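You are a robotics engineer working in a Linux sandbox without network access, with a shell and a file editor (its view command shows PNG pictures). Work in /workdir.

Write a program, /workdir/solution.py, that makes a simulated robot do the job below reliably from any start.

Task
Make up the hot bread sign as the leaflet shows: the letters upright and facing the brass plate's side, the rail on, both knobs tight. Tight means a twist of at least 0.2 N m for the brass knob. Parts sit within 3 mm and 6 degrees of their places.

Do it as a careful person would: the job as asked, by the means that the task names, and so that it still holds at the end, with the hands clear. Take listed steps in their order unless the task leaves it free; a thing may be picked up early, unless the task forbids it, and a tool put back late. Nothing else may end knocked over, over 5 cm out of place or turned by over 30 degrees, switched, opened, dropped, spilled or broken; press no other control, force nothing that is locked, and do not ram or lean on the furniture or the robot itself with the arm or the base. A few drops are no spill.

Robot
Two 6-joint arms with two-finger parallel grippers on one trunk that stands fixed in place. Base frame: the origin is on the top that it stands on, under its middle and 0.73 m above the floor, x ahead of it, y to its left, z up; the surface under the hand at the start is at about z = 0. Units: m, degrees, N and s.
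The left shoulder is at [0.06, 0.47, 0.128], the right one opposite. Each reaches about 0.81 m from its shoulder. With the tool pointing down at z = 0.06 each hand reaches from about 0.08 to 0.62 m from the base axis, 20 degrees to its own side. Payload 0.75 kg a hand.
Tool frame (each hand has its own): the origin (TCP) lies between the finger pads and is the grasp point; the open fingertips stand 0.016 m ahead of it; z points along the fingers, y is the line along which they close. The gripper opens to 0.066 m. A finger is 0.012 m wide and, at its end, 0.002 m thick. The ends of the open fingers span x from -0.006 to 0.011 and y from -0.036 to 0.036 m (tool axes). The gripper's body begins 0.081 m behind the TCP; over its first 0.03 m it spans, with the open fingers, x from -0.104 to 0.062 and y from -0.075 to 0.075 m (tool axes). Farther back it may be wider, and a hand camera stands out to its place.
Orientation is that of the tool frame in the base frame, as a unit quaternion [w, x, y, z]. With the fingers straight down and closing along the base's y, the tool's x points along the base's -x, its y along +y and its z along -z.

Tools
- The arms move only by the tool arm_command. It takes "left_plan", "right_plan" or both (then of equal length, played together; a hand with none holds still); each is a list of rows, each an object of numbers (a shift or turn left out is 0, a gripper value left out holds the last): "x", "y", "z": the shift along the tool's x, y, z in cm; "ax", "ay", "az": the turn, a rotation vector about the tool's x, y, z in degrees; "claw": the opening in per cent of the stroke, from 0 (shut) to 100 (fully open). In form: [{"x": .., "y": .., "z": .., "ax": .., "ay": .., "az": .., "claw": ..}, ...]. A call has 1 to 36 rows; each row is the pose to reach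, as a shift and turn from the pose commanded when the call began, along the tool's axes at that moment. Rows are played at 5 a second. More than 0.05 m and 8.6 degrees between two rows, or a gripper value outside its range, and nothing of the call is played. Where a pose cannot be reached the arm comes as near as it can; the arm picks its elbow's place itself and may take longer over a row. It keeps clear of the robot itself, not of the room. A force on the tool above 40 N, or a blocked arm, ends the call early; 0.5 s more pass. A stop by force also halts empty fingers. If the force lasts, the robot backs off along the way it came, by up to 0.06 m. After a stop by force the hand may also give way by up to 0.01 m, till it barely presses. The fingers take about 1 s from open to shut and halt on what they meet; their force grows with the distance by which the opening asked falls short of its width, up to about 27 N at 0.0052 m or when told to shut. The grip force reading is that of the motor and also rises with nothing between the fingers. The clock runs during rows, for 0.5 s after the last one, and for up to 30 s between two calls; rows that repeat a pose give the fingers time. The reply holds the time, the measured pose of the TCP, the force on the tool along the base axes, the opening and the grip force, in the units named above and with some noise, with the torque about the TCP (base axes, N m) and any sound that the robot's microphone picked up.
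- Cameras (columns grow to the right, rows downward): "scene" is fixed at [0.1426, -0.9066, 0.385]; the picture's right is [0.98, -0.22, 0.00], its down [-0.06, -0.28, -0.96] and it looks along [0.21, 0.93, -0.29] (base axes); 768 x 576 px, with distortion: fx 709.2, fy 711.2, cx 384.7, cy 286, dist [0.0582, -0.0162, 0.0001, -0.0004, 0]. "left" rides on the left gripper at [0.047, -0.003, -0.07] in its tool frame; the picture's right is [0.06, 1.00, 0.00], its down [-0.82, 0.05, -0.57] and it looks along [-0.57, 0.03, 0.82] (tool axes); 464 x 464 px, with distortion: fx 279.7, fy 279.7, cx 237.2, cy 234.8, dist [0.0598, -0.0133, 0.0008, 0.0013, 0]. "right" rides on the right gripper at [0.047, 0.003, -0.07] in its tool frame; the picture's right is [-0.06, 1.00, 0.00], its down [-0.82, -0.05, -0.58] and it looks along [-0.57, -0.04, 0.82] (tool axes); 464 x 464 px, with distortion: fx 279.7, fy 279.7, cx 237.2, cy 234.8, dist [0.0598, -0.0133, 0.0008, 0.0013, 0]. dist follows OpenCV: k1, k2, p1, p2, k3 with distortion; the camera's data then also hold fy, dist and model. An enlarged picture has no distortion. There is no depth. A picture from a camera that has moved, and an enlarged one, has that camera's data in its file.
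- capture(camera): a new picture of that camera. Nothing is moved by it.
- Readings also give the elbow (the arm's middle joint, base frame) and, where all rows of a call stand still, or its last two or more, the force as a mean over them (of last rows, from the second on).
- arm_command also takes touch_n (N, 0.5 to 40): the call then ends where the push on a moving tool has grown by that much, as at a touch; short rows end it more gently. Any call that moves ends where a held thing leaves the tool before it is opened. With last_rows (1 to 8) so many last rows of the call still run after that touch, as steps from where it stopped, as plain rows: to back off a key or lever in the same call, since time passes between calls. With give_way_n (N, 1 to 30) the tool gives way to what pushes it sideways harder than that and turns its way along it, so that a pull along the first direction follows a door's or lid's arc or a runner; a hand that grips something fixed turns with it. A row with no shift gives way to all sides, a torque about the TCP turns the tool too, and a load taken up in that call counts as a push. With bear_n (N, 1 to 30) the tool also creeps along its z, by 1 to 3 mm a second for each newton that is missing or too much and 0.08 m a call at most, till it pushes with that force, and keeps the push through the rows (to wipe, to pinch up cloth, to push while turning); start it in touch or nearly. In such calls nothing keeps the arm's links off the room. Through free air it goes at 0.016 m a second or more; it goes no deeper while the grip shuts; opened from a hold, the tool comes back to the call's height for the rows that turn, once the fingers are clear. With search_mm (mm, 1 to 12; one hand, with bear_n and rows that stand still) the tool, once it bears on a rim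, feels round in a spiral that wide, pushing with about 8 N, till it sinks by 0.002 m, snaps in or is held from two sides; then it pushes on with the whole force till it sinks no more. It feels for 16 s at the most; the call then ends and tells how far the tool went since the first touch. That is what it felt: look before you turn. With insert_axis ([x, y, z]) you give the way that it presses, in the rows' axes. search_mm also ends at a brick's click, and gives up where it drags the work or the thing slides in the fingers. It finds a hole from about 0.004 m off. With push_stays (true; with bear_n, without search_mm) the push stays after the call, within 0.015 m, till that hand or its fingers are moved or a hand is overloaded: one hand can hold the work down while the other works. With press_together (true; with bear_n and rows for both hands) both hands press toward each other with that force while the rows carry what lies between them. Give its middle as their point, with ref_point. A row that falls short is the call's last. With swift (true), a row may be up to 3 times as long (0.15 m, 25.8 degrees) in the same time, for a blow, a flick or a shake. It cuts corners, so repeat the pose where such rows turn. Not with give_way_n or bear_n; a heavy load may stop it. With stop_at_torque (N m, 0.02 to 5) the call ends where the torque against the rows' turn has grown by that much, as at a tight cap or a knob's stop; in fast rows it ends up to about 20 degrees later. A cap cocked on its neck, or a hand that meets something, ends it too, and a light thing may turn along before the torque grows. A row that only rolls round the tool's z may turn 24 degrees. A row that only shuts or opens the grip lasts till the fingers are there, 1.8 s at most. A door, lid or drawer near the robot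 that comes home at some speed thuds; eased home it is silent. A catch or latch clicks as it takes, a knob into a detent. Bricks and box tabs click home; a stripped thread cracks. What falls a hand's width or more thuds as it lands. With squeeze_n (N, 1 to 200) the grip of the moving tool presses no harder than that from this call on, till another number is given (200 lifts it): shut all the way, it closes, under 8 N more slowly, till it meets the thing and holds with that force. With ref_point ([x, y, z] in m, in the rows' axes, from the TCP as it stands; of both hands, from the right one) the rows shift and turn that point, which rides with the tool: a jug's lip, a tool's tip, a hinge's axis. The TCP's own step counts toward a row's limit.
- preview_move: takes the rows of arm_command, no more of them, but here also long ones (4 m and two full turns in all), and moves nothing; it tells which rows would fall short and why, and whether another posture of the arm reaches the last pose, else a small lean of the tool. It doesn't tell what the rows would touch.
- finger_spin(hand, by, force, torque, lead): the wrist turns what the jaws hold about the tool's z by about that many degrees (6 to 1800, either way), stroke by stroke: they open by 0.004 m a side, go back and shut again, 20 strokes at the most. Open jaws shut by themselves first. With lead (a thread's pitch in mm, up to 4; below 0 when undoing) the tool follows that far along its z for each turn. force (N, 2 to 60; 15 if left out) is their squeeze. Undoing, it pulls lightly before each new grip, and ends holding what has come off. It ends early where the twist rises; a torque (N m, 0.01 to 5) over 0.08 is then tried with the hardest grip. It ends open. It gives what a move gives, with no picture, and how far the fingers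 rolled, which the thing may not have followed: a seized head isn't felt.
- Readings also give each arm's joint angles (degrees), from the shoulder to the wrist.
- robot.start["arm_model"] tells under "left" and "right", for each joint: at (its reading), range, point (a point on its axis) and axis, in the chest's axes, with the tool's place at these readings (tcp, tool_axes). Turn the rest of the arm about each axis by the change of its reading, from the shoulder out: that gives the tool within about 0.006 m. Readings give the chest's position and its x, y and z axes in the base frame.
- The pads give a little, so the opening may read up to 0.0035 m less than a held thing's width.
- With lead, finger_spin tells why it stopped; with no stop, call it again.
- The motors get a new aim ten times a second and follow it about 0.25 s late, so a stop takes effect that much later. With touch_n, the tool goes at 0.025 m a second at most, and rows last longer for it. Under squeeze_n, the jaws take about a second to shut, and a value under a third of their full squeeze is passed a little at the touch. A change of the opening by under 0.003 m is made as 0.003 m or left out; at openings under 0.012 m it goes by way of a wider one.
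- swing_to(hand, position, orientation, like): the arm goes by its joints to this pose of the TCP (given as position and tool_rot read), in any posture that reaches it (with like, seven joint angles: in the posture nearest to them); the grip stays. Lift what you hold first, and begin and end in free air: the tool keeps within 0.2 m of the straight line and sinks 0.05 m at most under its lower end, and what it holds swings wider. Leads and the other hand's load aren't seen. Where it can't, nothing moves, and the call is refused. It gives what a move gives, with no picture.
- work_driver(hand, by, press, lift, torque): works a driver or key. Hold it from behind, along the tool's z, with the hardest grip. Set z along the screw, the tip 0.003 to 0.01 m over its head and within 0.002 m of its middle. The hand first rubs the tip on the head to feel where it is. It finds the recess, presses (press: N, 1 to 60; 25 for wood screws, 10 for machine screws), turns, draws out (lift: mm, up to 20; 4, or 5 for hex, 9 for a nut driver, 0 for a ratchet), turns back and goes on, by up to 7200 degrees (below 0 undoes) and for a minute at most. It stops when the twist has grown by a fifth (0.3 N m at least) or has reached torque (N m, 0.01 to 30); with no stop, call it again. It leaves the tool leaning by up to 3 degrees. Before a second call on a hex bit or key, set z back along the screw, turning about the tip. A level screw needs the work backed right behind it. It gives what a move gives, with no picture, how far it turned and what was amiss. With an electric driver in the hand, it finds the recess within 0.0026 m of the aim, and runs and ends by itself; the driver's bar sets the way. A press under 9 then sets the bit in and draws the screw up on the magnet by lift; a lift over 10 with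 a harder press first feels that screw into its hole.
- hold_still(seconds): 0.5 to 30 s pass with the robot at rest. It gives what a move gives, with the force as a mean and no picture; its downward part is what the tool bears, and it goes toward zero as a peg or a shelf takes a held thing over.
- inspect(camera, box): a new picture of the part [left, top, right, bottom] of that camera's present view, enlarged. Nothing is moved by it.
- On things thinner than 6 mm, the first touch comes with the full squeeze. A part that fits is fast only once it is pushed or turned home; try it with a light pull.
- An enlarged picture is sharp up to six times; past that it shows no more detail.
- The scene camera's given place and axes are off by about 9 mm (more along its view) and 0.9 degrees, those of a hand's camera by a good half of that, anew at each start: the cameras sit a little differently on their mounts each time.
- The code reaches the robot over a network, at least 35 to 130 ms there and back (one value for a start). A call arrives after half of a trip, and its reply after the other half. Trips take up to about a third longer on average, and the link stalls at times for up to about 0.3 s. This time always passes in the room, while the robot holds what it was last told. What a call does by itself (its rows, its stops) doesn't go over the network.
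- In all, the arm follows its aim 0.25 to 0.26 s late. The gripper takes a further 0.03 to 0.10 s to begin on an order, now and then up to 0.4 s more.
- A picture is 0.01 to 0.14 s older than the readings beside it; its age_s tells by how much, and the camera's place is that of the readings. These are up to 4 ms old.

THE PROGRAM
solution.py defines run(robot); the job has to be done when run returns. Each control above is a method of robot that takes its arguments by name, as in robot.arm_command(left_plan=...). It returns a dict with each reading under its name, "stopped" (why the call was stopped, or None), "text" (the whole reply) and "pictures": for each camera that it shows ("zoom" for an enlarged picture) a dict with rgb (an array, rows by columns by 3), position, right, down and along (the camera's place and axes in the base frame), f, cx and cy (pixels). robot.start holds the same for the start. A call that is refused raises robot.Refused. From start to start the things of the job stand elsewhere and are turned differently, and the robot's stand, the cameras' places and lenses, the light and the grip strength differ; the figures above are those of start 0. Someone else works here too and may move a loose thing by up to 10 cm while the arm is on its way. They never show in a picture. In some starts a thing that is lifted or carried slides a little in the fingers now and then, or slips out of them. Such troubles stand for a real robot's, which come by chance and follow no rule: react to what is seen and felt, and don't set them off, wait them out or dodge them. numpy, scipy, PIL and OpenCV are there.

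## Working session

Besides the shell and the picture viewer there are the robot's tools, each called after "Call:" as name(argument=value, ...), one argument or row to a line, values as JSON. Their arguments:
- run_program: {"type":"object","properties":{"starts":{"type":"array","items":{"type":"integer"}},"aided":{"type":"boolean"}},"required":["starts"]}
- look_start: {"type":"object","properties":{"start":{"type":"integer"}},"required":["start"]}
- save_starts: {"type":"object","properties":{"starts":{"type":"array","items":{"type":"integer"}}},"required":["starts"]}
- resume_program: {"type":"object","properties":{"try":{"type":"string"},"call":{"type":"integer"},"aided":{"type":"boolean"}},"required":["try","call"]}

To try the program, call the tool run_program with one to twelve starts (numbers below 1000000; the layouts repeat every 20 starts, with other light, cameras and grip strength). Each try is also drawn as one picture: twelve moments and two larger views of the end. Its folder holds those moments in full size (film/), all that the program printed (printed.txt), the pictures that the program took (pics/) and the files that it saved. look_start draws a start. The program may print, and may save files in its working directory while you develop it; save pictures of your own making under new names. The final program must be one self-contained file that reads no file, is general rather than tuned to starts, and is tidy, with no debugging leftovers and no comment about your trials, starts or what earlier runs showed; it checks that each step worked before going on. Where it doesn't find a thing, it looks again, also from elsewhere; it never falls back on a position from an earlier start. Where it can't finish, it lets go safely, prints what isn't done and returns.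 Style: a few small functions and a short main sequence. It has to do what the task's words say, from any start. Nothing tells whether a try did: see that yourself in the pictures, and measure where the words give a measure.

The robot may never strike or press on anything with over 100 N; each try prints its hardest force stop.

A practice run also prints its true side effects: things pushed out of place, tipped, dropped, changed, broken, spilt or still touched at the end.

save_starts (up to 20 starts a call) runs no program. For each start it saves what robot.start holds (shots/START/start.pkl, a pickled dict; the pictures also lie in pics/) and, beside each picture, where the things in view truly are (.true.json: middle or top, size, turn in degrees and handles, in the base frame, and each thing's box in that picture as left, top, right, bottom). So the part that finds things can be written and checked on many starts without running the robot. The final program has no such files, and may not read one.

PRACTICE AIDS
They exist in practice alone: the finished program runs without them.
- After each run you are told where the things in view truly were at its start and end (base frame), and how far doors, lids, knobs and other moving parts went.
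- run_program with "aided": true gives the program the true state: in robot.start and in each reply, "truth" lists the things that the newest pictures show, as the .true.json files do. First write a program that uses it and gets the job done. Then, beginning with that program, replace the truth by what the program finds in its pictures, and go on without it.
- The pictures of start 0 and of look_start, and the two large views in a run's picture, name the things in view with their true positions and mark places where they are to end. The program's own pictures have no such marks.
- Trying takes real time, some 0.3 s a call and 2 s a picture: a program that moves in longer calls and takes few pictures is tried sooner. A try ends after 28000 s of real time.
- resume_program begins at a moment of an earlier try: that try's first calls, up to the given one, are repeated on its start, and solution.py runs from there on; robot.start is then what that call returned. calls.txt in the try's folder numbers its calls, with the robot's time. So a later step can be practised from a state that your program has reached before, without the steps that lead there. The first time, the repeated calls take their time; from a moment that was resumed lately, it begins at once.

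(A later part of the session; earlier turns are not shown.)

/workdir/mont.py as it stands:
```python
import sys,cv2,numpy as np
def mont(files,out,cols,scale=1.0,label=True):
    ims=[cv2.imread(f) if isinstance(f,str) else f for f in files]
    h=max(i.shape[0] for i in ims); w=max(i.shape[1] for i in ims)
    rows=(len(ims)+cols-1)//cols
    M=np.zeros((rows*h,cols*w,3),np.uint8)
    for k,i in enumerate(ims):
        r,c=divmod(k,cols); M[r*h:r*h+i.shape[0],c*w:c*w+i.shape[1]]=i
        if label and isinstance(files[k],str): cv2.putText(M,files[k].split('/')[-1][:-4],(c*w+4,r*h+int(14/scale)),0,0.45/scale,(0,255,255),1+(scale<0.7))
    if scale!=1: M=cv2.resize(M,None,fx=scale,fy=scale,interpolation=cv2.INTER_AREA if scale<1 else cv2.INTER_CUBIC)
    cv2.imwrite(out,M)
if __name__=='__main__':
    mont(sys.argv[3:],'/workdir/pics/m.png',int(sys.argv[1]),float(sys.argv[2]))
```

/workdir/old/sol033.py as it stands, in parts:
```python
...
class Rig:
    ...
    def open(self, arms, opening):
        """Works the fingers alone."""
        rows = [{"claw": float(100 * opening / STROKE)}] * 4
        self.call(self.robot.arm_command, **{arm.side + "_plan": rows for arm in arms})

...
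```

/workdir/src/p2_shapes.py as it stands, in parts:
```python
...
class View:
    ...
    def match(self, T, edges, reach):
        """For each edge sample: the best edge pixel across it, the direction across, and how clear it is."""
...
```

```bash
cd /workdir && sed -n 1,282p src/p2_shapes.py
```

```text
# ---------------------------------------------------------------- shapes (sizes in mm)

# Two ways in which the colour may change outward across an edge, each as weights of red, green and blue.
WOOD, HOLE = (-0.2, 0.6, 0.6, -2.0, 1.5, 0.7), (-1.8, 1.3, 0.9, 1.0, -0.3, -1.0)
IVORY, BRASS = (-2.0, -1.0, 4.1, 0.0, -0.7, -0.7), (-0.3, -1.35, 1.8, 0.0, -1.0, 0.0)
DARK, BLACK, PAPER = (0.5, 0.3, 0.2) * 2, (0.2, 0.12, 0.08) * 2, (-0.5, -0.5, -0.3) * 2
POINT, TANGENT, OUTWARD, FACE_A, FACE_B = (slice(k, k + 3) for k in range(0, 15, 3))
TONE = slice(15, 21)


def edge(a, b, outward, faces, tone, step):
    """Samples along an edge. It shows where just one of its two faces looks toward the camera."""
    a, b = np.array(a, float), np.array(b, float)
    count = max(1, round(norm((b - a) / step)))
    points = a + np.outer((np.arange(count) + 0.7) / (count + 0.4), b - a)
    return np.c_[points * MM, np.tile([*(b - a) / norm(b - a), *outward, *faces[0], *faces[1], *tone], (count, 1))]


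def mark(corners, normal, tone, step=3, rim=False):
    """A closed outline on a face. A rim shows only where the wall below it does."""
    corners, out = np.array(corners, float), []
    for a, b in zip(corners, np.roll(corners, 1, 0)):
        outward = np.cross(b - a, normal) / norm(b - a)
        outward *= np.sign(outward @ (a - corners.mean(0)))
        out.append(edge(a, b, outward, (6 * outward - normal if rim else normal, (0, 0, 0)), tone, step))
    return np.vstack(out)


def box(x, y, z):
    return list(product(x, y, z))


def oblong(x, y, z, half_x, half_y):
    return [(x + i * half_x, y + j * half_y, z) for i, j in ((-1, -1), (1, -1), (1, 1), (-1, 1))]


def rings(x, *profile, count=24):
    return [(x + r * np.cos(a), r * np.sin(a), z) for r, z in profile for a in np.arange(count) * 2 * np.pi / count]


class Shape:
    """Convex solids, each given as (corners, tone), and marks on them."""

    def __init__(self, solids, marks=(), step=5):
        self.solids, edges = [], list(marks)
        for corners, tone in solids:
            hull = ConvexHull(corners)
            normals = hull.equations[:, :3]
            self.solids.append(np.unique(hull.equations.round(5), axis=0) * (1, 1, 1, MM))
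            for i, k in product(range(len(normals)), range(3)):
                j = hull.neighbors[i, k]
                if i < j and normals[i] @ normals[j] < 0.999:
                    ends = hull.points[np.delete(hull.simplices[i], k)]
                    edges.append(edge(*ends, normals[i] + normals[j], normals[[i, j]], tone, step))
        self.edges = np.vstack(edges)
        points = self.edges[:, POINT]
        self.points = points[np.unique((points / 0.008).round(), axis=0, return_index=True)[1]]
        self.middle, self.size = (points.min(0) + points.max(0)) / 2, np.ptp(points, axis=0)

    def gaps(self, points):
        """About how far each point is from the shape, up to 0.05 m."""
        out = np.full(points.shape[:-1], 0.05)
        near = (np.abs(points - self.middle) < self.size / 2 + 0.05).all(-1)
        for planes in self.solids if near.any() else ():
            out[near] = np.minimum(out[near], (points[near] @ planes[:, :3].T + planes[:, 3]).max(1))
        return out

    def lying(self, *turns):
        """For each turn, the pose in which the shape lies on the table with its middle over the origin."""
        return [pose((*-apply(T, self.middle)[:2], -apply(T, self.edges[:, POINT])[:, 2].min())) @ T for T in turns]

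    def hides(self, points, eye):
        hidden = np.zeros(len(points), bool)
        for planes in self.solids:
            start, end = (p @ planes[:, :3].T + planes[:, 3] + 0.2 * MM for p in (points, eye))
            crossing = start / (start - end + 1e-12)
            hidden |= np.where(end < start, crossing, 0).max(1) < np.where(end < start, 1, crossing).min(1)
        return hidden


# Each part has x along its length, its front toward -y and its underside at z = 0.
WORD = "PÃOQUENTE"
SLOT_X = [36 * (k - 4) + (11 if k > 2 else -11) for k in range(9)]
RACK_SEATS = [(x, y, z) for y, z in ((-30, 6), (30, 26)) for x in (-46, 0, 46)]
POST_X, BASE_TOP, SLOT_FLOOR, POST_SHOULDER, RAIL_TOP, POST_TIP, REST_TOP = 192, 28, 16, 69.5, 85.5, 96.5, 18

# The letters as lines of x, z pairs.
STROKES = {"A": [(-8, -11, 0, 13, 8, -11), (-5, -4, 5, -4)], "F": [(8, 11, -8, 11, -8, -11), (-8, 0, 5, 0)],
           "N": [(-8, -11, -8, 11, 8, -11, 8, 11)], "P": [(-8, -11, -8, 11, 4, 11, 8, 5, 4, -1, -8, -1)],
           "O": [(0, 11, 6, 8, 9, 0, 6, -8, 0, -11, -6, -8, -9, 0, -6, 8, 0, 11)],
           "T": [(-8, 11, 8, 11), (0, 11, 0, -11)], "U": [(-8, 11, -8, -5, -4, -11, 4, -11, 8, -5, 8, 11)]}
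STROKES |= {letter: STROKES[like] + [line] for letter, like, line in (
    ("Ã", "A", (-6, 16, -2, 18, 2, 16, 6, 18)), ("E", "F", (-8, -11, 8, -11)), ("Q", "O", (2, -4, 10, -13)),
    ("R", "P", (1, -1, 8, -12)))}

BASE = Shape([(box((-212, 212), (-38, 38), (1.4, BASE_TOP)), WOOD)]
             + [(rings(s * POST_X, (7, BASE_TOP), (7, POST_SHOULDER)), BRASS) for s in (-1, 1)]
             + [(rings(s * POST_X, (2.95, POST_SHOULDER), (2.95, 95.3), (1.9, POST_TIP), count=12), BRASS)
                for s in (-1, 1)],
             [mark(oblong(x, 0, BASE_TOP, 16.3, 4.3), (0, 0, 1), DARK) for x in SLOT_X])
RACK = Shape([(box((-74, 74), (-60, 0), (0, 16)), WOOD), (box((-74, 74), (0, 60), (0, 36)), WOOD)])
RACK.edges = RACK.edges[np.abs(RACK.edges[:, 1]) > MM]
TILE_CORNERS = (box((-16, 16), (-2.8, 2.8), (1.2, 56.8)) + box((-14.8, 14.8), (-4, 4), (1.2, 56.8))
                + box((-14.8, 14.8), (-2.8, 2.8), (0, 58)))
TILE = Shape([(TILE_CORNERS, IVORY)], step=(2.2, 0.8, 2.2))
# Between the fingers a tile's top lies in shade, and the line where that begins shows how the tile is tipped.
CREASES = [edge((15.05 * s, -2.6, 57.75), (15.05 * s, 2.6, 57.75), (-s, 0, 1), ((s, 0, 0), (0, 0, 0)), PAPER, 0.5)
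           for s in (-1, 1)]
HELD_TILE = Shape([(TILE_CORNERS, IVORY)], CREASES, step=(2.2, 0.8, 2.2))
HELD_TILE.edges[HELD_TILE.edges[:, 2] > 57.9 * MM, TONE] = DARK[:3] + PAPER[:3]
RAIL = Shape([(box((-208, 208), (-13, 13), (0, 16)), WOOD)],
             [mark(rings(s * POST_X, (3.6, 8 + 8 * up), count=16), (0, 0, up), HOLE)
              for s, up in product((-1, 1), repeat=2)], step=4)
REST = Shape([(box((-130, 130), (-35, 35), (0, 6)), WOOD)]
             + [(box((110 * s, 124 * s), (-35, 35), (5, REST_TOP)), WOOD) for s in (-1, 1)])
KNOB = Shape([(rings(0, (8, 0), (8, 9)), BRASS),
              (rings(0, (12.6, 8), (12.6, 19.7), (8, 23.8), (4.5, 25.3), (1, 25.8)), BRASS)],
             [mark(rings(0, (12.05, 20.1)), (0, 0, 1), DARK, 1.7, rim=True),
              mark(rings(0, (3.6, 0)), (0, 0, -1), DARK)], step=1.7)
SHEET = turn(x=60.5)
LEAFLET = Shape([([*apply(SHEET, oblong(0, 151, 0, 210, 151)), (-200, 150, 0), (200, 150, 0)], PAPER)],
                [mark(apply(SHEET, oblong(101 * k - 151.5, y, 0, 48.5, 64)), SHEET[:3, 2], PAPER, step=12)
                 for k, y in product(range(4), (74, 206))], step=12)
FIXTURES = Shape([(rings(0, (50, 0), (50, 45), (34, 105), count=12), DARK),
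                  (rings(0, (22, 90), count=8) + rings(-130, (22, 500), count=8), DARK)]
                 + [(np.add(rings(60, (r, 0), (r, z), count=12), (0, y, 0)), DARK)
                    for y in (-470, 470) for r, z in ((104, 14), (60, 170))], step=15)
PALM_PARTS = [box((-30, 30), (-75, 75), (-112, -75)), box((-35, 35), (-38, 38), (-230, -75)),
              box((-108, 0), (-24, 24), (-142, -93)), box((0, 63), (-12, 12), (-92, -66))]
PALM = np.vstack(PALM_PARTS) * MM


def finger_edges(width):
    out = []
    for s in (-1, 1):
        near, far, root, tip, back = ((x, s * (width / MM / 2 + y), z) for x, y, z in (
            (8.68, -0.16, 16), (-1.24, -0.16, 16), (-20.08, 5.11, -35), (8.9, 1.21, 16), (15.91, 17.34, -20)))
        lines = (near, far, (0, -s, 0), 1.2), (far, root, (0, -s, 0), 2.5), (tip, back, (1, 0, 0), 2)
        out += [edge(a, b, outward, np.zeros((2, 3)), BLACK, step) for a, b, outward, step in lines]
    return np.vstack(out)


def finger_corners(width, s):
    corners = np.array([(9, 0, 16), (-1.5, 0, 16), (9, 1.5, 16), (16.5, 18, -21), (16, 3.5, -21), (21, 22, -30),
                        (21, 4.5, -30), (-22, 5.5, -40), (-22, 25, -40), (21, 25, -50), (21, 6, -50),
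                        (-32, 8, -70), (-32, 30, -70), (15, 8, -70), (15, 30, -70)]) * MM
    return (corners + (0, width / 2, 0)) * (1, s, 1)


@lru_cache(maxsize=None)
def hand_shape(width):
    fingers = [finger_corners(width, s) / MM for s in (-1, 1)]
    return Shape([(corners, DARK) for corners in fingers + PALM_PARTS], step=8)


# ---------------------------------------------------------------- pictures

# The share of the edge samples in view that lie on an edge, their count, how far the correction x has moved
# them and how sure it is.
Fit = namedtuple("Fit", "share count moved x information")
ROUGH = 0.6 * MM
NO_FIT = Fit(0.0, 0, 0.0, np.zeros(6), np.zeros((6, 6)))


def evidence(fit, chance=0.3):
    return (fit.share - chance) * fit.count


def merit(fit):
    """The farther a fit lies from what was expected, the better it has to be."""
    return fit.share - min(0.2, 20 * fit.moved)


class View:
    """One picture of a hand camera."""

    def __init__(self, picture):
        self.rgb = picture["rgb"].astype(np.float32)
        self.focal = np.array([picture["f"], picture.get("fy", picture["f"])])
        self.centre = np.array([picture["cx"], picture["cy"]])
        self.dist = picture.get("dist", np.zeros(5))
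        axes = np.array([picture["right"], picture["down"], picture["along"]]).T
        self.reading = pose(picture["position"], Rotation.from_matrix(axes).as_matrix())
        self.clear = np.ones(self.rgb.shape[:2], np.uint8)

    def project(self, T, points):
        P = apply(T, points)
        x, y = (P[:, :2] / np.maximum(P[:, 2:], 1e-4)).T
        r = np.minimum(x * x + y * y, 2.0)
        k1, k2, p1, p2, k3 = self.dist
        g = 1 + r * (k1 + r * (k2 + r * k3)) + 2 * (p1 * y.clip(-2, 2) + p2 * x.clip(-2, 2))
        return (np.c_[x * g + p2 * r, y * g + p1 * r] * self.focal + self.centre).clip(-9000, 9000)

    def blank(self, image, T, corners):
        """Zeroes the pixels that a convex body covers, with a margin."""
        ahead = corners[apply(T, corners)[:, 2] > 0.005]
        if len(ahead):
            outline = cv2.convexHull(self.project(T, ahead).astype(np.int32))
            cv2.fillConvexPoly(image, outline, 0)
            cv2.polylines(image, [outline], True, 0, 6)

    def shows(self, pixels):
        last = np.array(self.clear.shape[::-1]) - 1
        u, v = pixels.clip(0, last).round().astype(int).T
        return (pixels > 3).all(1) & (pixels < last - 3).all(1) & (self.clear[v, u] > 0)

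    def colours(self, pixels):
        return cv2.remap(self.rgb, pixels.astype(np.float32), None, cv2.INTER_LINEAR, borderMode=cv2.BORDER_REPLICATE)

    def tints(self):
        """Hue and saturation of each pixel, with the marble top as white."""
        logs = np.log(cv2.GaussianBlur(self.rgb, (0, 0), 1) + 6)
        near = logs[:len(logs) // 3].reshape(-1, 3)
        red, green, blue = np.moveaxis(logs - np.median(near[near[:, 1] >= np.median(near[:, 1])], 0), 2, 0)
        return deg(np.arctan2(green - blue, red - green)), np.hypot(green - blue, red - green) + 1e-6

    def match(self, T, edges, reach):
        """For each edge sample: the best edge pixel across it, the direction across, and how clear it is."""
        pixels = self.project(T, edges[:, POINT])
        along, out = (self.project(T, edges[:, POINT] + 1e-4 * edges[:, k]) - pixels for k in (TANGENT, OUTWARD))
        along /= norm(along, axis=1, keepdims=True) + 1e-12
        across = along[:, ::-1] * (-1, 1)
        across[(across * out).sum(1) < 0] *= -1
        steps = np.arange(-reach - 2, reach + 2.1, 0.5)
        line = pixels[:, None] + steps[:, None] * across[:, None]
        rgb = sum(self.colours(line + k * along[:, None]) for k in (-1, 0, 1)) / 3
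        v = rgb @ edges[:, TONE].reshape(-1, 2, 3).transpose(0, 2, 1)
        rise = (v[:, 3:-1] + v[:, 4:] - v[:, 1:-3] - v[:, :-4]).max(2) / 3
        before, at, after = rise[:, :-2], rise[:, 1:-1], rise[:, 2:]
        strength = np.minimum(at / (rgb[:, 3:-3].mean(2) + 12), 0.25) * ((at >= before) & (at > after))
        best = np.arange(len(edges)), (strength * np.exp(-0.5 * (steps[3:-3] / reach) ** 2)).argmax(1)
        fine = 0.25 * (after - before)[best] / np.maximum((2 * at - before - after)[best], 1e-6)
        offset = steps[3:-3][best[1]] + fine.clip(-0.5, 0.5)
        return pixels + offset[:, None] * across, across, ((strength[best] - 0.02) / 0.06).clip(0, 1)

    def fit(self, edges, prior, cov, x, reaches):
        """Pulls the pose twist(x) @ prior onto the picture."""
        stiffness = inv(cov)
        for reach in reaches:
            seen = edges[self.shows(self.project(twist(x) @ prior, edges[:, POINT]))]
            if len(seen) < 10:
                return NO_FIT
            hits, across, clarity = self.match(twist(x) @ prior, seen, reach)

            def gaps(y):
                return ((self.project(twist(y) @ prior, seen[:, POINT]) - hits) * across).sum(1)

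            r, step = gaps(x), np.zeros(6)
            J = np.array([(gaps(x + d) - r) / 1e-5 for d in np.eye(6) * 1e-5]).T
            for softness in (1, 0.5, 0.3, 0.25):
                weight = 0.5 * clarity / (1 + ((r + J @ step) / max(softness * reach, 1.0)) ** 2) ** 2
                information = (J.T * weight) @ J
                step = -np.linalg.solve(information + stiffness, J.T @ (weight * r) + stiffness @ x)
            x = x + step
        expected = apply(prior, seen[:, POINT])
        found = clarity * (np.abs(r + J @ step) < np.maximum(1.2, ROUGH * self.focal[0] / expected[:, 2]))
        crosswise = np.abs(seen[:, TANGENT][:, 0]) < 0.7
        share = min(found.mean(), found[crosswise].mean() + 0.25 if crosswise.sum() > 9 else 1)
        moved = norm(apply(twist(x), expected) - expected, axis=1).mean()
        return Fit(share - 0.002 * x @ stiffness @ x, len(seen), moved, x, information)

    def search(self, outline, prior, cov, scatter):
        """Fits an outline, a function of the pose, from as many guesses as their scatter calls for."""
        edges = outline(prior)
        pixels = self.project(prior, edges[:, POINT])
        seen = self.shows(pixels)
        if seen.sum() < 10:
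            return NO_FIT
        guesses = np.random.default_rng(0).normal(size=(120, 6)) @ np.linalg.cholesky(scatter).T
        guesses[0] = 0
        blur = np.mean([norm(self.project(twist(x) @ prior, edges[seen, POINT]) - pixels[seen], axis=1)
                        for x in guesses[1:9]])

        def trial(x, reaches, stride=1 + seen.sum() // 200):
            return self.fit(outline(twist(x) @ prior)[::stride], prior, cov, x, reaches)

        best = max((trial(x, (10, 6, 3) if blur > 3 else (5, 3)) for x in guesses[:1 + int(blur**2 / 4)]), key=evidence)
        for reach in (32, 20, 12) if blur > 6 else ():
            best = max(best, trial(best.x, (reach, reach, 10, 6, 3)), key=evidence)
        return trial(best.x, (4, 3, 2), stride=1)
```

```bash
cd /workdir && sed -n 324,460p runs/046_start304/dev.txt | cut -c1-220; ls runs/046_start304 | grep -e '^f4[6-9]' -e '^f5' | tr '\n' ' '
```

```text
449 ROUTE knob from [540.4 -295.6 -0. ] [-0. -0. -0.4] stops 0 to [175.4 -210.9 91.1] [-0. -0. -107.2] {'right': '[-0. -3. 18.] [180. 0. 90.]'} 0.2
456 r sees knob 0.98/62 d[0.5 -0.8 -0.4] [-0.1 0. 0.8] -> [540.8 -296.1 -0. ] [-0. -0. 0.4]
458 r sees knob 0.84/74 0.81/74 d[-0.2 0.4 -0.4] [-0. -0. 4.9] -> [540.7 -295.9 -0. ] [-0. -0. 5.3]
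459 settle 1 [array([-0.59, -0.24, -0.55])]
461 REPLY {'stopped': 'stopped in row 5 (right hand): the held thing left the tool; the commanded pose is now the measured one', 'stopped in row 5 (right hand)': 'the held thing left the tool; the commanded pose is now t
462 TROUBLE the arm fell short: stopped in row 5 (right hand): the held thing left the tool; the commanded pose is now the measured one
463 let go at [-166. -373.7 71.4] [0.3 -0.2 -67.7] [(0.0, [6.2, 1.7, -0.1])]
469 r sees base 0.72/409 0.72/410 d[-0.2 -0.3 -0. ] [-0. 0. 0.] -> [232.1 -27.5 0.1] [0. 0. 72.8]
469 SIDE base 90 True ['0.72/410']
474 recognise knob 1 True 0.81/106 [372. -312. 0.] [0. 0. 0.]
477 recognise knob 2 True 0.75/103 0.85/102 [362.6 -308.6 0.7] [49.8 -15.9 88.7]
480 r MISSES base 0.00/0 -> [232.1 -27.5 0.1] [0. 0. 72.9]
484 r sees base 0.74/565 0.73/566 d[0.4 0.1 -1.2] [-0.1 0. 0. ] -> [232.1 -27.3 0. ] [0. -0. 72.9]
488 r sees base 0.79/251 0.79/251 d[-0.7 -0. -1. ] [-0.1 0. 0. ] -> [232.1 -27.4 0. ] [0. -0. 72.8]
489 recognise knob 3 True 0.82/102 0.83/98 0.87/84 [362.2 -309.4 6.4] [51.5 10.2 67.1]
489 ROUTE knob from [362.2 -309.4 6.4] [51.5 10.2 67.1] stops 0 to [175.9 -211.1 91. ] [-0. 0. -107.1] {'right': '[0. 3. 18.] [-180. 0. -90.]'} 0.2
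490 REPLY {'right hand out of reach, approached as far as the arm can': 'row 12 (row 12: joint 5 at its end (1 is at the shoulder); short by 0.003 m and 2.0 degrees)'}
491 TROUBLE the arm fell short: None
494 REPLY {'right hand out of reach, approached as far as the arm can': 'row 1 (row 1: joint 5 at its end (1 is at the shoulder); short by 0.01 m and 1.0 degrees)'}
496 TROUBLE the arm fell short: None
499 r sees base 0.68/512 0.68/509 d[-0.8 -0.2 -0.1] [0.1 0.1 -0. ] -> [232.4 -27.7 0. ] [0. -0. 72.9]
499 SIDE base 90 True ['0.68/508']
502 recognise knob 1 True 0.83/109 [372. -312. 0.] [0. 0. 0.]
505 recognise knob 2 True 0.81/109 0.79/101 [373.9 -321.9 15. ] [124.7 -1.1 -178. ]
508 r sees base 0.93/15 d[-0. -0.6 -0.6] [-0. 0.1 -0.1] -> [232.5 -27.7 0. ] [0. -0. 72.9]
512 r sees base 1.00/11 d[0.3 -0.9 0.1] [-0.1 -0. 0. ] -> [232.5 -27.7 0. ] [0. -0. 72.9]
516 r sees base 1.00/16 d[-0. -0.1 -0.1] [-0. -0. 0.] -> [232.5 -27.7 0. ] [0. -0. 72.9]
517 recognise knob 3 True 0.83/99 0.85/98 0.84/97 [362.5 -309.2 5.8] [48.2 20.6 55.4]
517 ROUTE knob from [362.5 -309.2 5.8] [48.2 20.6 55.4] stops 0 to [176.1 -211.4 91. ] [-0. -0. -137.1] {'right': '[-1.5 2.6 18. ] [180. 0. -60.]'} 0.2
519 REPLY {'right hand out of reach, approached as far as the arm can': 'row 2 (row 2: joint 5 at its end (1 is at the shoulder); short by 0.004 m and 7.0 degrees)'}
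520 TROUBLE the arm fell short: None
523 REPLY {'right hand out of reach, approached as far as the arm can': 'row 1 (row 1: joint 5 at its end (1 is at the shoulder); short by 0.01 m and 1.0 degrees)'}
525 TROUBLE the arm fell short: None
528 recognise base 1 False 0.47/470 [252. 32. 0.] [0. 0. 72.]
533 recognise base 1 True 0.75/596 [236. -28. 0.] [0. 0. 72.]
538 recognise base 2 True 0.75/596 0.83/362 [231.8 -28.4 -0.1] [-0. 0. 73.]
541 recognise knob 1 True 0.80/108 [372. -312. 0.] [0. 0. 0.]
544 recognise knob 2 True 0.95/62 0.88/88 [380.8 -312.1 -2.6] [-10.6 -35.6 7.5]
547 r sees base 0.86/14 d[0.6 -0.7 -0.2] [0. 0.1 -0.2] -> [231.9 -28.2 -0.1] [-0. 0. 73.]
551 r sees base 1.00/10 d[0.5 -0.4 0.1] [-0. -0. 0.] -> [232.1 -28.1 -0.1] [-0. 0. 73.]
555 r sees base 0.94/18 d[-0. -0.2 -0.2] [-0. -0. 0.] -> [232.1 -28.1 -0.1] [-0. 0. 73.]
556 recognise knob 3 True 0.78/97 0.85/96 0.82/97 [362.4 -309.5 9.2] [33.2 42.7 26.3]
556 ROUTE knob from [362.4 -309.5 9.2] [33.2 42.7 26.3] stops 0 to [176. -212. 91.] [0. 0. -167.] {'right': '[-2.6 1.5 18. ] [180. 0. -30.]'} 0.2
558 REPLY {'right hand out of reach, approached as far as the arm can': 'row 2 (row 2: joint 5 at its end (1 is at the shoulder); short by 0.004 m and 7.0 degrees)'}
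559 TROUBLE the arm fell short: None
562 REPLY {'right hand out of reach, approached as far as the arm can': 'row 1 (row 1: joint 5 at its end (1 is at the shoulder); short by 0.01 m and 1.0 degrees)'}
564 TROUBLE the arm fell short: None
567 r sees base 0.69/510 0.69/510 d[0.1 -0.5 -0.2] [0. 0. -0.1] -> [232.4 -28.5 -0. ] [-0. 0. 73.]
567 SIDE base 90 True ['0.69/510']
570 recognise knob 1 True 0.80/104 [372. -312. 0.] [0. 0. 0.]
573 recognise knob 2 True 0.79/103 0.74/105 [364.9 -310.5 20.5] [142. 2.1 85.9]
576 r sees base 0.92/13 d[0.3 -1.1 -0.5] [-0. 0.1 -0.1] -> [232.5 -28.5 -0. ] [-0. 0. 72.9]
580 r MISSES base 0.00/0 -> [232.5 -28.5 -0. ] [-0. 0. 72.9]
584 r sees base 0.70/27 0.73/30 d[-0. -0.1 -0.1] [-0. -0. 0.] -> [232.5 -28.5 -0. ] [-0. 0. 72.9]
585 recognise knob 3 True 0.66/74 0.56/89 0.61/93 [374.6 -311.4 -1.8] [8.3 -4.8 -21.6]
585 ROUTE knob from [374.6 -311.4 -1.8] [8.3 -4.8 -21.6] stops 0 to [176.2 -212. 91. ] [-0. 0. 72.9] {'right': '[1.5 2.6 18. ] [-180. 0. -120.]'} 0.2
588 r sees knob 0.83/62 0.82/62 d[-0.9 2.1 1.5] [4.4 2.4 -5.1] -> [374.6 -310. -0.3] [13. -1.8 -26.4]
590 r sees knob 0.62/72 0.63/74 d[-1.2 0.2 -0.4] [2. 0.4 1.1] -> [374.5 -309.5 -0.5] [14.9 -1.7 -25.2]
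595 settle 5 [array([0.32, 0.17, 2.93])]
598 r sees knob 0.60/52 0.56/36 d[-0.6 0.9 0.9] [0.3 0.3 -0.1] -> [3.5 1. 19.2] [-179.7 -0.3 -119.9]
603 r sees base 0.97/66 d[-0.2 -0.9 -0.1] [-0. -0. -0.2] -> [232.6 -28.7 -0. ] [-0. 0. 72.8]
604 r sees base 0.97/65 d[0.1 -0.1 -0. ] [0. -0. -0.] -> [232.7 -28.7 -0. ] [-0. 0. 72.8]
604 r sees knob 0.66/53 0.60/56 d[-0.3 -0.2 0.4] [0.1 0.3 -0. ] -> [3.8 1.1 18.7] [-179.7 -0.6 -119.9]
606 settle 2 [array([-0.53, 0.5 , -0.86])]
607 r sees base 1.00/51 d[-0.1 -0.2 0. ] [-0. -0. 0.] -> [232.7 -28.8 -0. ] [-0. 0. 72.8]
607 r sees knob 0.70/53 0.68/55 d[-0.2 -0.1 0.2] [0.1 0.2 0. ] -> [4. 1.2 18.6] [-179.5 -0.8 -119.9]
611 settle 4 [array([0.27, 0.15, -0.8 ])]
612 PUSH [(array([1.41, -0.02, 4.52]), [-1.3, -3.3, 20.5])]
613 r sees knob 0.65/64 0.63/65 d[-2.5 -3.6 2.7] [-16.2 8. -1.7] -> [8.4 1.5 15.9] [164.3 -8.9 -118.3]
616 r sees base 0.64/162 0.65/162 d[0.5 0.6 1.4] [0.1 -0.2 0.2] -> [232.7 -28.7 0. ] [-0. 0. 73.]
616 r sees knob 0.62/65 0.59/64 d[0.2 0.3 -0. ] [0.3 -0.7 -0.2] -> [8.1 1.5 16. ] [164.6 -8.2 -118.3]
617 settle 1 [array([0.39, 0.42, -1.17])]
618 r sees base 0.60/143 0.61/143 d[-0.1 0.1 0.2] [0. -0. 0.] -> [232.6 -28.9 0. ] [-0. 0. 73.]
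618 r sees knob 0.66/65 0.67/64 d[0.2 0.1 -0.1] [0.5 -0.5 -0. ] -> [8. 1.4 16.2] [165.2 -7.7 -118.4]
621 settle 3 [array([-0.51, 0.22, 0.33])]
622 PUSH [(array([1.3 , 3.13, 3.14]), [-2.1, -2.9, 15.9])]
623 r sees knob 0.74/79 0.76/82 d[6.2 7. -7.6] [3.8 -3.6 -1.3] -> [1.4 -0.6 26.1] [168.8 -3.8 -118.1]
626 r sees base 0.66/157 0.66/157 d[0.1 0.1 0.8] [0. -0.1 0.1] -> [232.6 -28.9 0. ] [-0. 0. 73.]
626 r sees knob 0.62/83 0.65/84 d[0.4 0.7 0. ] [0.9 -1. -0.6] -> [0.6 -0.6 26.2] [169.7 -2.7 -117.7]
627 settle 1 [array([0.39, 0.34, -1.68])]
628 r sees base 0.67/125 0.66/125 d[-0.2 -0.2 0.1] [0. -0. 0.] -> [232.6 -29.1 0. ] [-0. 0. 73.1]
628 r sees knob 0.58/81 0.63/81 d[0. -0.2 -0. ] [-0.5 0.1 -0. ] -> [0.8 -0.7 26.2] [169.2 -2.7 -117.7]
629 settle 1 [array([0.18, -0.39, -0.94])]
630 PUSH [(array([0.09, -0.55, -0.6 ]), [0.4, 0.5, 7.2])]
631 PUSH [(array([1.15, -0.04, -0.33]), [6.3, 10.1, 3.0])]
632 r sees knob 0.66/82 0.72/81 d[-1.1 -2.2 0.5] [-8.9 4.1 0.1] -> [3.1 -0.7 25.3] [160.3 -6.8 -117. ]
635 r sees base 0.63/161 0.62/161 d[0.2 0.1 0.6] [0. -0.1 0. ] -> [232.7 -29.1 0. ] [-0. 0. 73.1]
635 r sees knob 0.60/83 0.64/82 d[0.2 0.4 -0.1] [0.7 -0.5 -0.3] -> [2.7 -0.8 25.6] [161. -6.2 -116.9]
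636 settle 1 [array([-0.39, -0.21, -0.2 ])]
637 r sees base 0.62/155 0.62/155 d[0.2 -0.1 0.3] [0. -0. -0.] -> [232.7 -29.1 0. ] [-0. 0. 73.1]
637 r sees knob 0.59/84 0.60/78 d[-0. 0.2 -0. ] [0.2 -0. -0.1] -> [2.6 -0.7 25.7] [161.2 -6.2 -116.8]
638 settle 1 [array([0.32, 0.48, -0.42])]
639 PUSH [(array([-0.03, -0.47, -0.66]), [0.3, 0.1, 7.1])]
640 PUSH [(array([-0.17, -0.07, -1.27]), [2.0, 0.0, 6.6])]
641 r sees knob 0.67/81 0.70/80 d[0. -0.1 -0.1] [2.2 0. -0.3] -> [2.7 -0.7 25.7] [163.4 -6.1 -116.6]
641 let go at [-191.3 0.2 87.6] [2.2 0. -0.4] [(0.0273, [2.0, 0.0, 6.6])]
644 r MISSES knob 0.09/89 0.33/78 -> [-192. 0. 91.] [0. 0. 0.]
644 TROUBLE the knob is no longer where it was
652 r sees base 0.73/398 0.73/398 d[0.1 -0.2 -0.1] [0. 0.1 -0.1] -> [232.9 -29. 0. ] [-0. 0. 73.]
652 SIDE base 90 True ['0.74/398']
655 r sees base 0.68/181 0.64/187 d[-0. 0.2 0.2] [0. -0. 0.] -> [232.9 -29. 0. ] [-0. 0. 73.]
655 SIDE knob 90 False ['0.01/78']
658 r sees base 0.72/170 0.73/170 d[0.5 0.5 -1. ] [-0.1 0. 0. ] -> [232.8 -28.7 0. ] [-0. 0. 72.9]
658 SIDE knob 270 False ['0.08/78']
661 r sees base 0.81/459 0.83/459 d[-0.2 -0.1 -0.9] [-0.2 0.1 -0. ] -> [232.7 -28.6 0. ] [-0. 0. 72.9]
661 SIDE knob 45 False ['0.04/80']
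664 r sees base 0.66/258 0.67/258 d[0.1 -0.2 0.1] [0.1 -0. -0. ] -> [232.7 -28.6 -0. ] [-0. 0. 72.9]
664 SIDE knob 135 False ['0.06/78']
667 recognise knob 1 False 0.42/124 [176.3 -212.1 91. ] [-0. 0. 72.9]
672 recognise knob 1 True 0.87/116 [508. -136. 0.] [0. 0. 0.]
677 recognise knob 2 True 0.88/117 0.74/108 [499.7 -141.2 12.8] [105.6 -8.6 120.5]
680 r MISSES base 0.00/0 -> [232.7 -28.6 0. ] [-0. 0. 72.9]
684 r sees base 0.89/134 d[0.2 0.6 0.1] [0. -0. 0.] -> [232.6 -28.5 -0. ] [-0. 0. 72.9]
685 recognise knob 2 True 0.87/99 0.78/124 [520.7 -136.5 14.3] [89.8 -0. -96.9]
685 PLUCK knob [520.7 -136.5 14.3] [89.8 -0. -96.9] {'right': '[508. -134.6 24.1] [180. 20. -120.]'}
688 r sees knob 0.87/105 d[-0.4 -0.3 -0.1] [-1.2 0.7 3.1] -> [520.8 -136.3 13.9] [88.6 -3.1 -96.1]
690 r sees knob 0.89/102 d[0.3 -0.5 0.4] [-0.1 -0.4 -0.3] -> [520.6 -136.4 13.6] [88.4 -2.8 -96.5]
691 settle 1 [array([-0.58, -0.02, 0.74])]
694 r sees knob 0.91/78 d[-0.1 0.8 0.5] [0.6 -0.2 -0.4] -> [-0.7 -11.4 9.8] [-97.6 18. -24.1]
698 settle 0 [array([0.72, -1.02, -0.43])]
699 r sees base 0.81/47 0.83/46 d[0.3 -0.5 0.5] [-0.1 -0. 0.1] -> [232.8 -28.5 0. ] [-0. 0. 72.9]
699 r sees knob 0.86/77 d[0. 0.1 -0. ] [0.2 -0.1 -0. ] -> [-0.6 -11.4 9.7] [-97.5 18. -24. ]
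700 settle 1 [array([0.03, -1.03, -1.86])]
701 r sees base 0.81/27 0.79/28 d[0.1 -0.1 0.4] [-0. 0.1 0.1] -> [232.8 -28.5 0. ] [-0. 0. 72.9]
701 r sees knob 0.89/77 d[0. 0. -0.] [0.1 -0.1 -0. ] -> [-0.6 -11.5 9.7] [-97.4 18. -23.9]
703 settle 2 [array([-0.1 , 0.24, 0.19])]
704 PUSH [(array([-1.38, 2.73, -0.19]), [0.1, 8.4, 12.3])]
704 let go at [45.4 102.4 13. ] [88.5 -2.4 -169.3] [(0.0273, [0.1, 8.4, 12.3])]
707 r sees knob 0.87/102 d[-2.3 0.5 -0.1] [-0. -0.2 -0. ] -> [148.1 45.3 12.4] [88.4 -2.8 -96.7]
711 r sees base 0.69/275 0.69/274 d[-0.5 0.3 -1. ] [-0. -0. -0.] -> [232.6 -28.8 -0.1] [-0. 0. 73.]
717 l sees base 0.79/601 0.79/601 d[-0.1 -0.6 -0.1] [-0.3 -0. -0.1] -> [232.6 -28.8 -0.1] [-0. 0. 72.9]
721 l sees base 0.69/207 0.69/207 d[0.2 -1.1 1.3] [0. 0.1 0.1] -> [232.8 -28.8 -0. ] [-0. 0. 72.9]
722 recognise knob 3 True 0.73/121 0.80/104 0.82/115 [148.8 45.3 13.7] [90.7 -10. -96.7]
722 MEET knob [148.8 45.3 13.7] [90.7 -10. -96.7] {'left': ('[-0. 11. 17.7] [90. 90. 0.]', array([-60., 5., -0., -28., 48., 42.])), 'right': ('[3.7 0. 25. ] [180. 0. 180.]', array([58., 2., 5., 30., 48., 45.]))} [250. 0.
725 l sees knob 0.73/122 0.73/122 d[0.1 -1.4 0.5] [-0.9 0.6 0.3] -> [148.5 45.2 12.8] [89.7 -10.3 -96.1]
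727 l sees knob 0.73/115 0.74/116 d[-0.2 0.7 0.5] [0.8 -0.1 6.8] -> [148.6 45.3 13.2] [90.5 -17.1 -96.2]
728 settle 1 [array([0.31, -0.09, -0.27])]
f469.jpg f474.jpg f477.jpg f480.jpg f481.jpg f484.jpg f485.jpg f488.jpg f489.jpg f499.jpg f502.jpg f505.jpg f508.jpg f509.jpg f512.jpg f513.jpg f516.jpg f517.jpg f533.jpg f538.jpg f541.jpg f544.jpg f547.jpg f548.jpg f551.jpg f552.jpg f555.jpg f556.jpg f567.jpg f570.jpg f573.jpg f576.jpg f577.jpg f580.jpg f581.jpg f584.jpg f585.jpg f588.jpg f590.jpg f598.jpg 
```

```bash
cd /workdir && d=runs/046_start304; python3 mont.py 3 0.6 $d/f456.jpg $d/f458.jpg $d/f481.jpg $d/f485.jpg $d/f489.jpg $d/f590.jpg
```

```text
(no output)
```

View /workdir/pics/m.png

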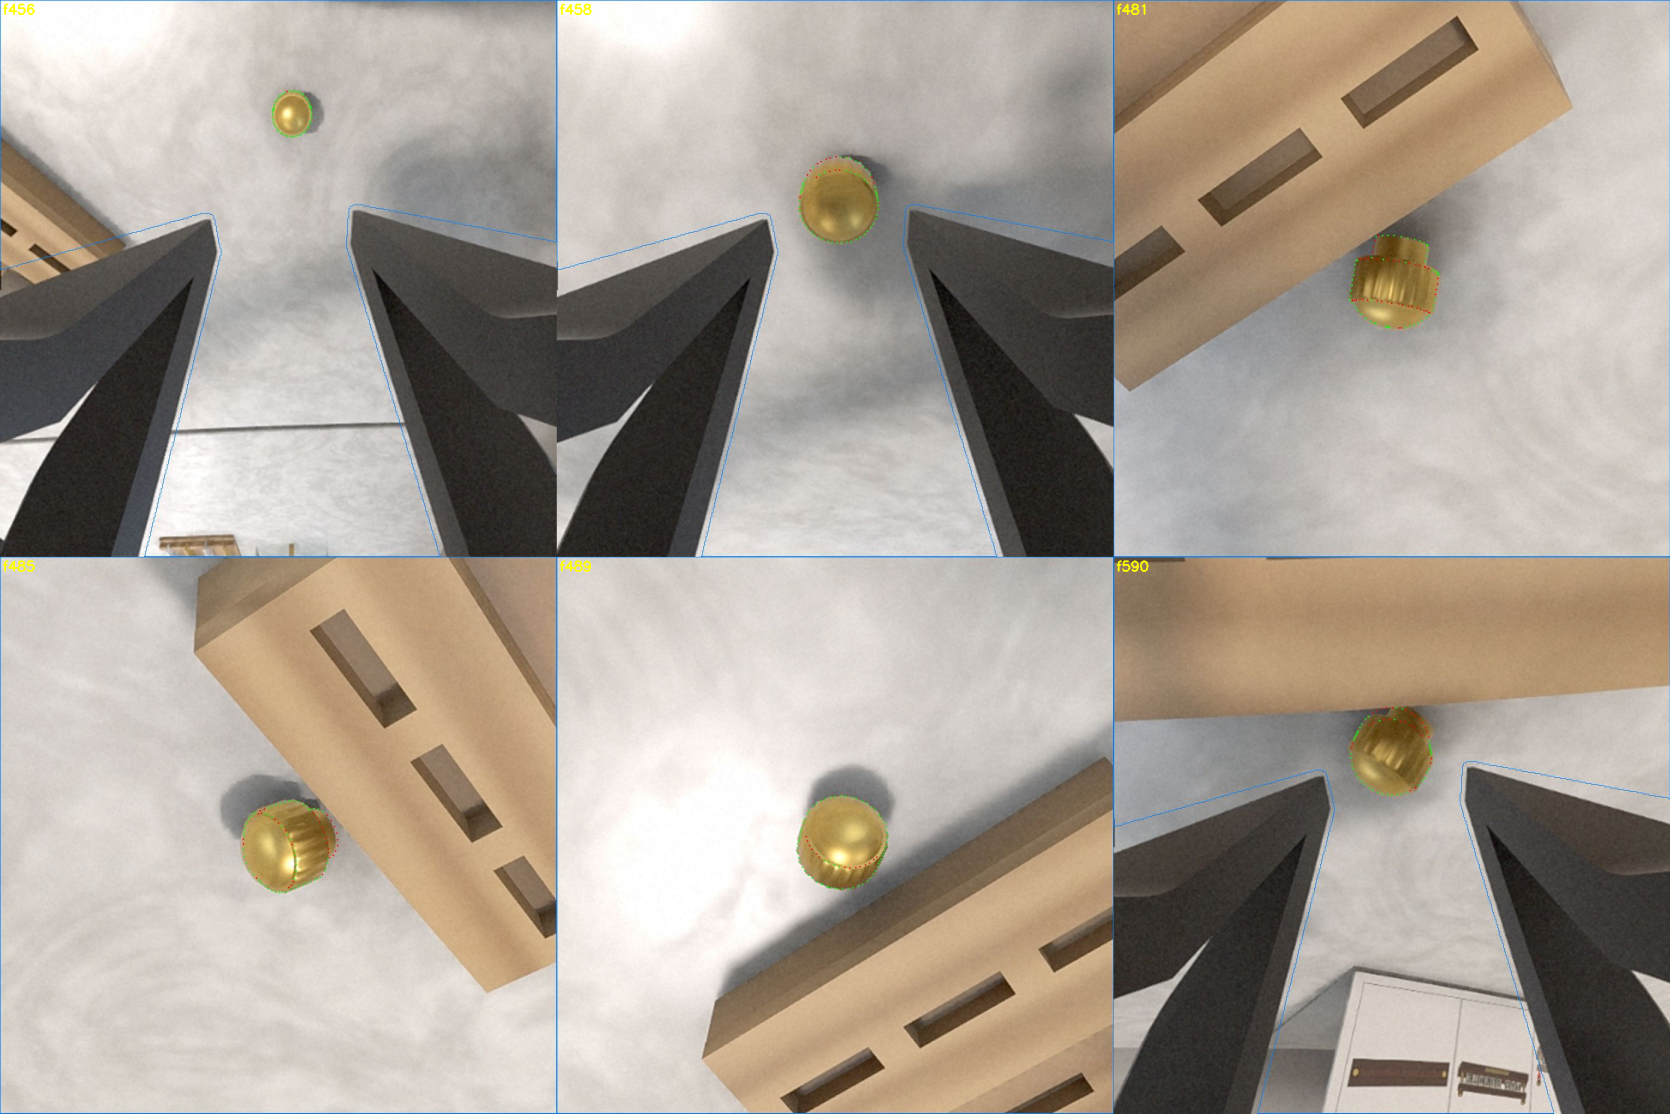

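```bash
cd /workdir && python3 - <<'E'
import glob,re,numpy as np
rows=[]
for f in sorted(glob.glob('runs/04[0-6]_start*/dev.txt')+glob.glob('runs/03[3-8]_start*/dev.txt')):
    sh=[]
    for l in open(f):
        m=re.match(r'(\d+) . (sees|MISSES) knob (.*) -> \[(.*?)\] \[(.*?)\]',l)
        if m:
            p=np.array(m[4].split(),float)
            if np.abs(p).max()<40:
                s=[float(x) for x in re.findall(r'(-?\d\.\d\d)/\d+',m[3])]
                sh.append((max(s),int(m[1])))
    if sh: rows.append((min(sh),np.median([s for s,_ in sh]),len(sh),f))
for r in sorted(rows)[:30]: print(r)
print(len(rows))
E
grep -h 'recognise knob 3' runs/0[34]*_start*/dev.txt | cut -c1-140 | head -70
```

```text
((0.57, 1205), np.float64(0.915), 18, 'runs/033_start152/dev.txt')
((0.6, 598), np.float64(0.825), 32, 'runs/046_start304/dev.txt')
((0.66, 845), np.float64(0.765), 20, 'runs/045_start286/dev.txt')
((0.67, 827), np.float64(0.91), 14, 'runs/033_start178/dev.txt')
((0.67, 860), np.float64(0.915), 16, 'runs/045_start266/dev.txt')
((0.72, 875), np.float64(0.885), 16, 'runs/045_start246/dev.txt')
((0.73, 879), np.float64(0.88), 11, 'runs/045_start152/dev.txt')
((0.74, 718), np.float64(0.86), 9, 'runs/036_start184/dev.txt')
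((0.74, 824), np.float64(0.91), 24, 'runs/045_start219/dev.txt')
((0.76, 720), np.float64(0.94), 11, 'runs/036_start188/dev.txt')
((0.77, 1022), np.float64(0.97), 7, 'runs/036_start183/dev.txt')
((0.78, 728), np.float64(0.92), 6, 'runs/033_start176/dev.txt')
((0.79, 867), np.float64(0.95), 8, 'runs/044_start246/dev.txt')
((0.81, 845), np.float64(0.9), 11, 'runs/046_start187/dev.txt')
((0.82, 601), np.float64(0.925), 6, 'runs/033_start173/dev.txt')
((0.83, 686), np.float64(0.895), 6, 'runs/036_start196/dev.txt')
((0.84, 789), np.float64(0.9299999999999999), 10, 'runs/038_start219/dev.txt')
((0.84, 1022), np.float64(0.9), 7, 'runs/036_start187/dev.txt')
((0.85, 717), np.float64(0.91), 9, 'runs/036_start182/dev.txt')
((0.85, 719), np.float64(0.935), 6, 'runs/033_start123/dev.txt')
((0.85, 799), np.float64(0.975), 6, 'runs/033_start169/dev.txt')
((0.86, 575), np.float64(0.91), 15, 'runs/046_start316/dev.txt')
((0.86, 722), np.float64(0.92), 6, 'runs/033_start177/dev.txt')
((0.86, 842), np.float64(0.95), 8, 'runs/046_start331/dev.txt')
((0.86, 864), np.float64(0.925), 8, 'runs/046_start286/dev.txt')
((0.88, 519), np.float64(0.98), 6, 'runs/038_start203/dev.txt')
((0.88, 595), np.float64(0.9550000000000001), 6, 'runs/038_start217/dev.txt')
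((0.88, 659), np.float64(0.9450000000000001), 8, 'runs/046_start152/dev.txt')
((0.89, 537), np.float64(0.96), 9, 'runs/038_start218/dev.txt')
((0.89, 544), np.float64(0.92), 6, 'runs/038_start209/dev.txt')
52
795 recognise knob 3 True 0.93/86 0.82/93 0.91/88 [196.1 0.4 -0.4] [3.4 -4.9 -14. ]
1252 recognise knob 3 True 0.85/115 0.69/73 0.84/104 [335.5 225. 12.8] [88.3 -1.7 0.4]
1293 recognise knob 3 True 0.80/118 0.85/99 0.90/99 [143.2 9.1 13.2] [90.1 7.7 31.2]
674 recognise knob 3 True 0.86/93 0.88/91 0.91/93 [540.4 -13.7 -1. ] [-0.5 0.3 52.1]
695 recognise knob 3 True 0.84/86 0.90/92 0.83/93 [417.9 -148.6 0. ] [1.5 -3.7 -168.8]
588 recognise knob 3 True 0.90/88 0.89/66 0.88/85 [341.6 -205.6 -0.1] [-4.1 2.3 31.5]
493 recognise knob 3 True 0.95/82 0.89/92 0.91/90 [507.9 -267.9 -2.4] [0.9 -0.4 -179.6]
816 recognise knob 3 True 0.84/109 0.81/109 0.88/109 [227.6 -84. 24.9] [153.6 4.2 -85.8]
671 recognise knob 3 True 0.84/100 0.86/106 0.90/105 [445.3 -147.2 14.3] [89.5 8. -62.3]
711 recognise knob 3 True 0.83/118 0.86/120 0.90/104 [333.5 -168.5 15.3] [88.5 1.5 152.5]
615 recognise knob 3 True 0.91/88 0.96/78 0.90/92 [143. -260.6 -1. ] [3.3 -0.9 -12.4]
874 recognise knob 3 True 0.88/109 0.74/115 0.81/116 [547.9 241.2 14.5] [91.9 3.6 84.6]
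912 recognise knob 3 True 0.93/100 0.85/115 0.91/106 [94.2 5.3 15.2] [89.6 21.6 55. ]
812 recognise knob 3 True 0.89/86 0.91/91 0.88/93 [477.9 359.2 -0.3] [0.4 0.8 36.3]
646 recognise knob 3 True 0.85/85 0.87/93 0.88/80 [436.1 -452. -2.7] [-5.4 1.3 165.7]
489 recognise knob 3 True 0.82/102 0.83/98 0.87/84 [362.2 -309.4 6.4] [51.5 10.2 67.1]
517 recognise knob 3 True 0.83/99 0.85/98 0.84/97 [362.5 -309.2 5.8] [48.2 20.6 55.4]
556 recognise knob 3 True 0.78/97 0.85/96 0.82/97 [362.4 -309.5 9.2] [33.2 42.7 26.3]
585 recognise knob 3 True 0.66/74 0.56/89 0.61/93 [374.6 -311.4 -1.8] [8.3 -4.8 -21.6]
722 recognise knob 3 True 0.73/121 0.80/104 0.82/115 [148.8 45.3 13.7] [90.7 -10. -96.7]
808 recognise knob 3 True 0.89/86 0.90/92 0.93/88 [139.9 66. 0.7] [-1.3 -5.2 0.7]
1052 recognise knob 3 True 0.92/92 0.93/93 0.94/91 [495.5 -66.5 -0.3] [-2.2 3.7 -3.3]
521 recognise knob 3 True 0.94/108 0.85/103 0.85/105 [324.1 76.2 26.5] [-179.7 -2.1 -83.5]
555 recognise knob 3 True 0.96/87 0.88/92 0.89/92 [336.9 134.4 0.3] [4.5 1.5 23.6]
```

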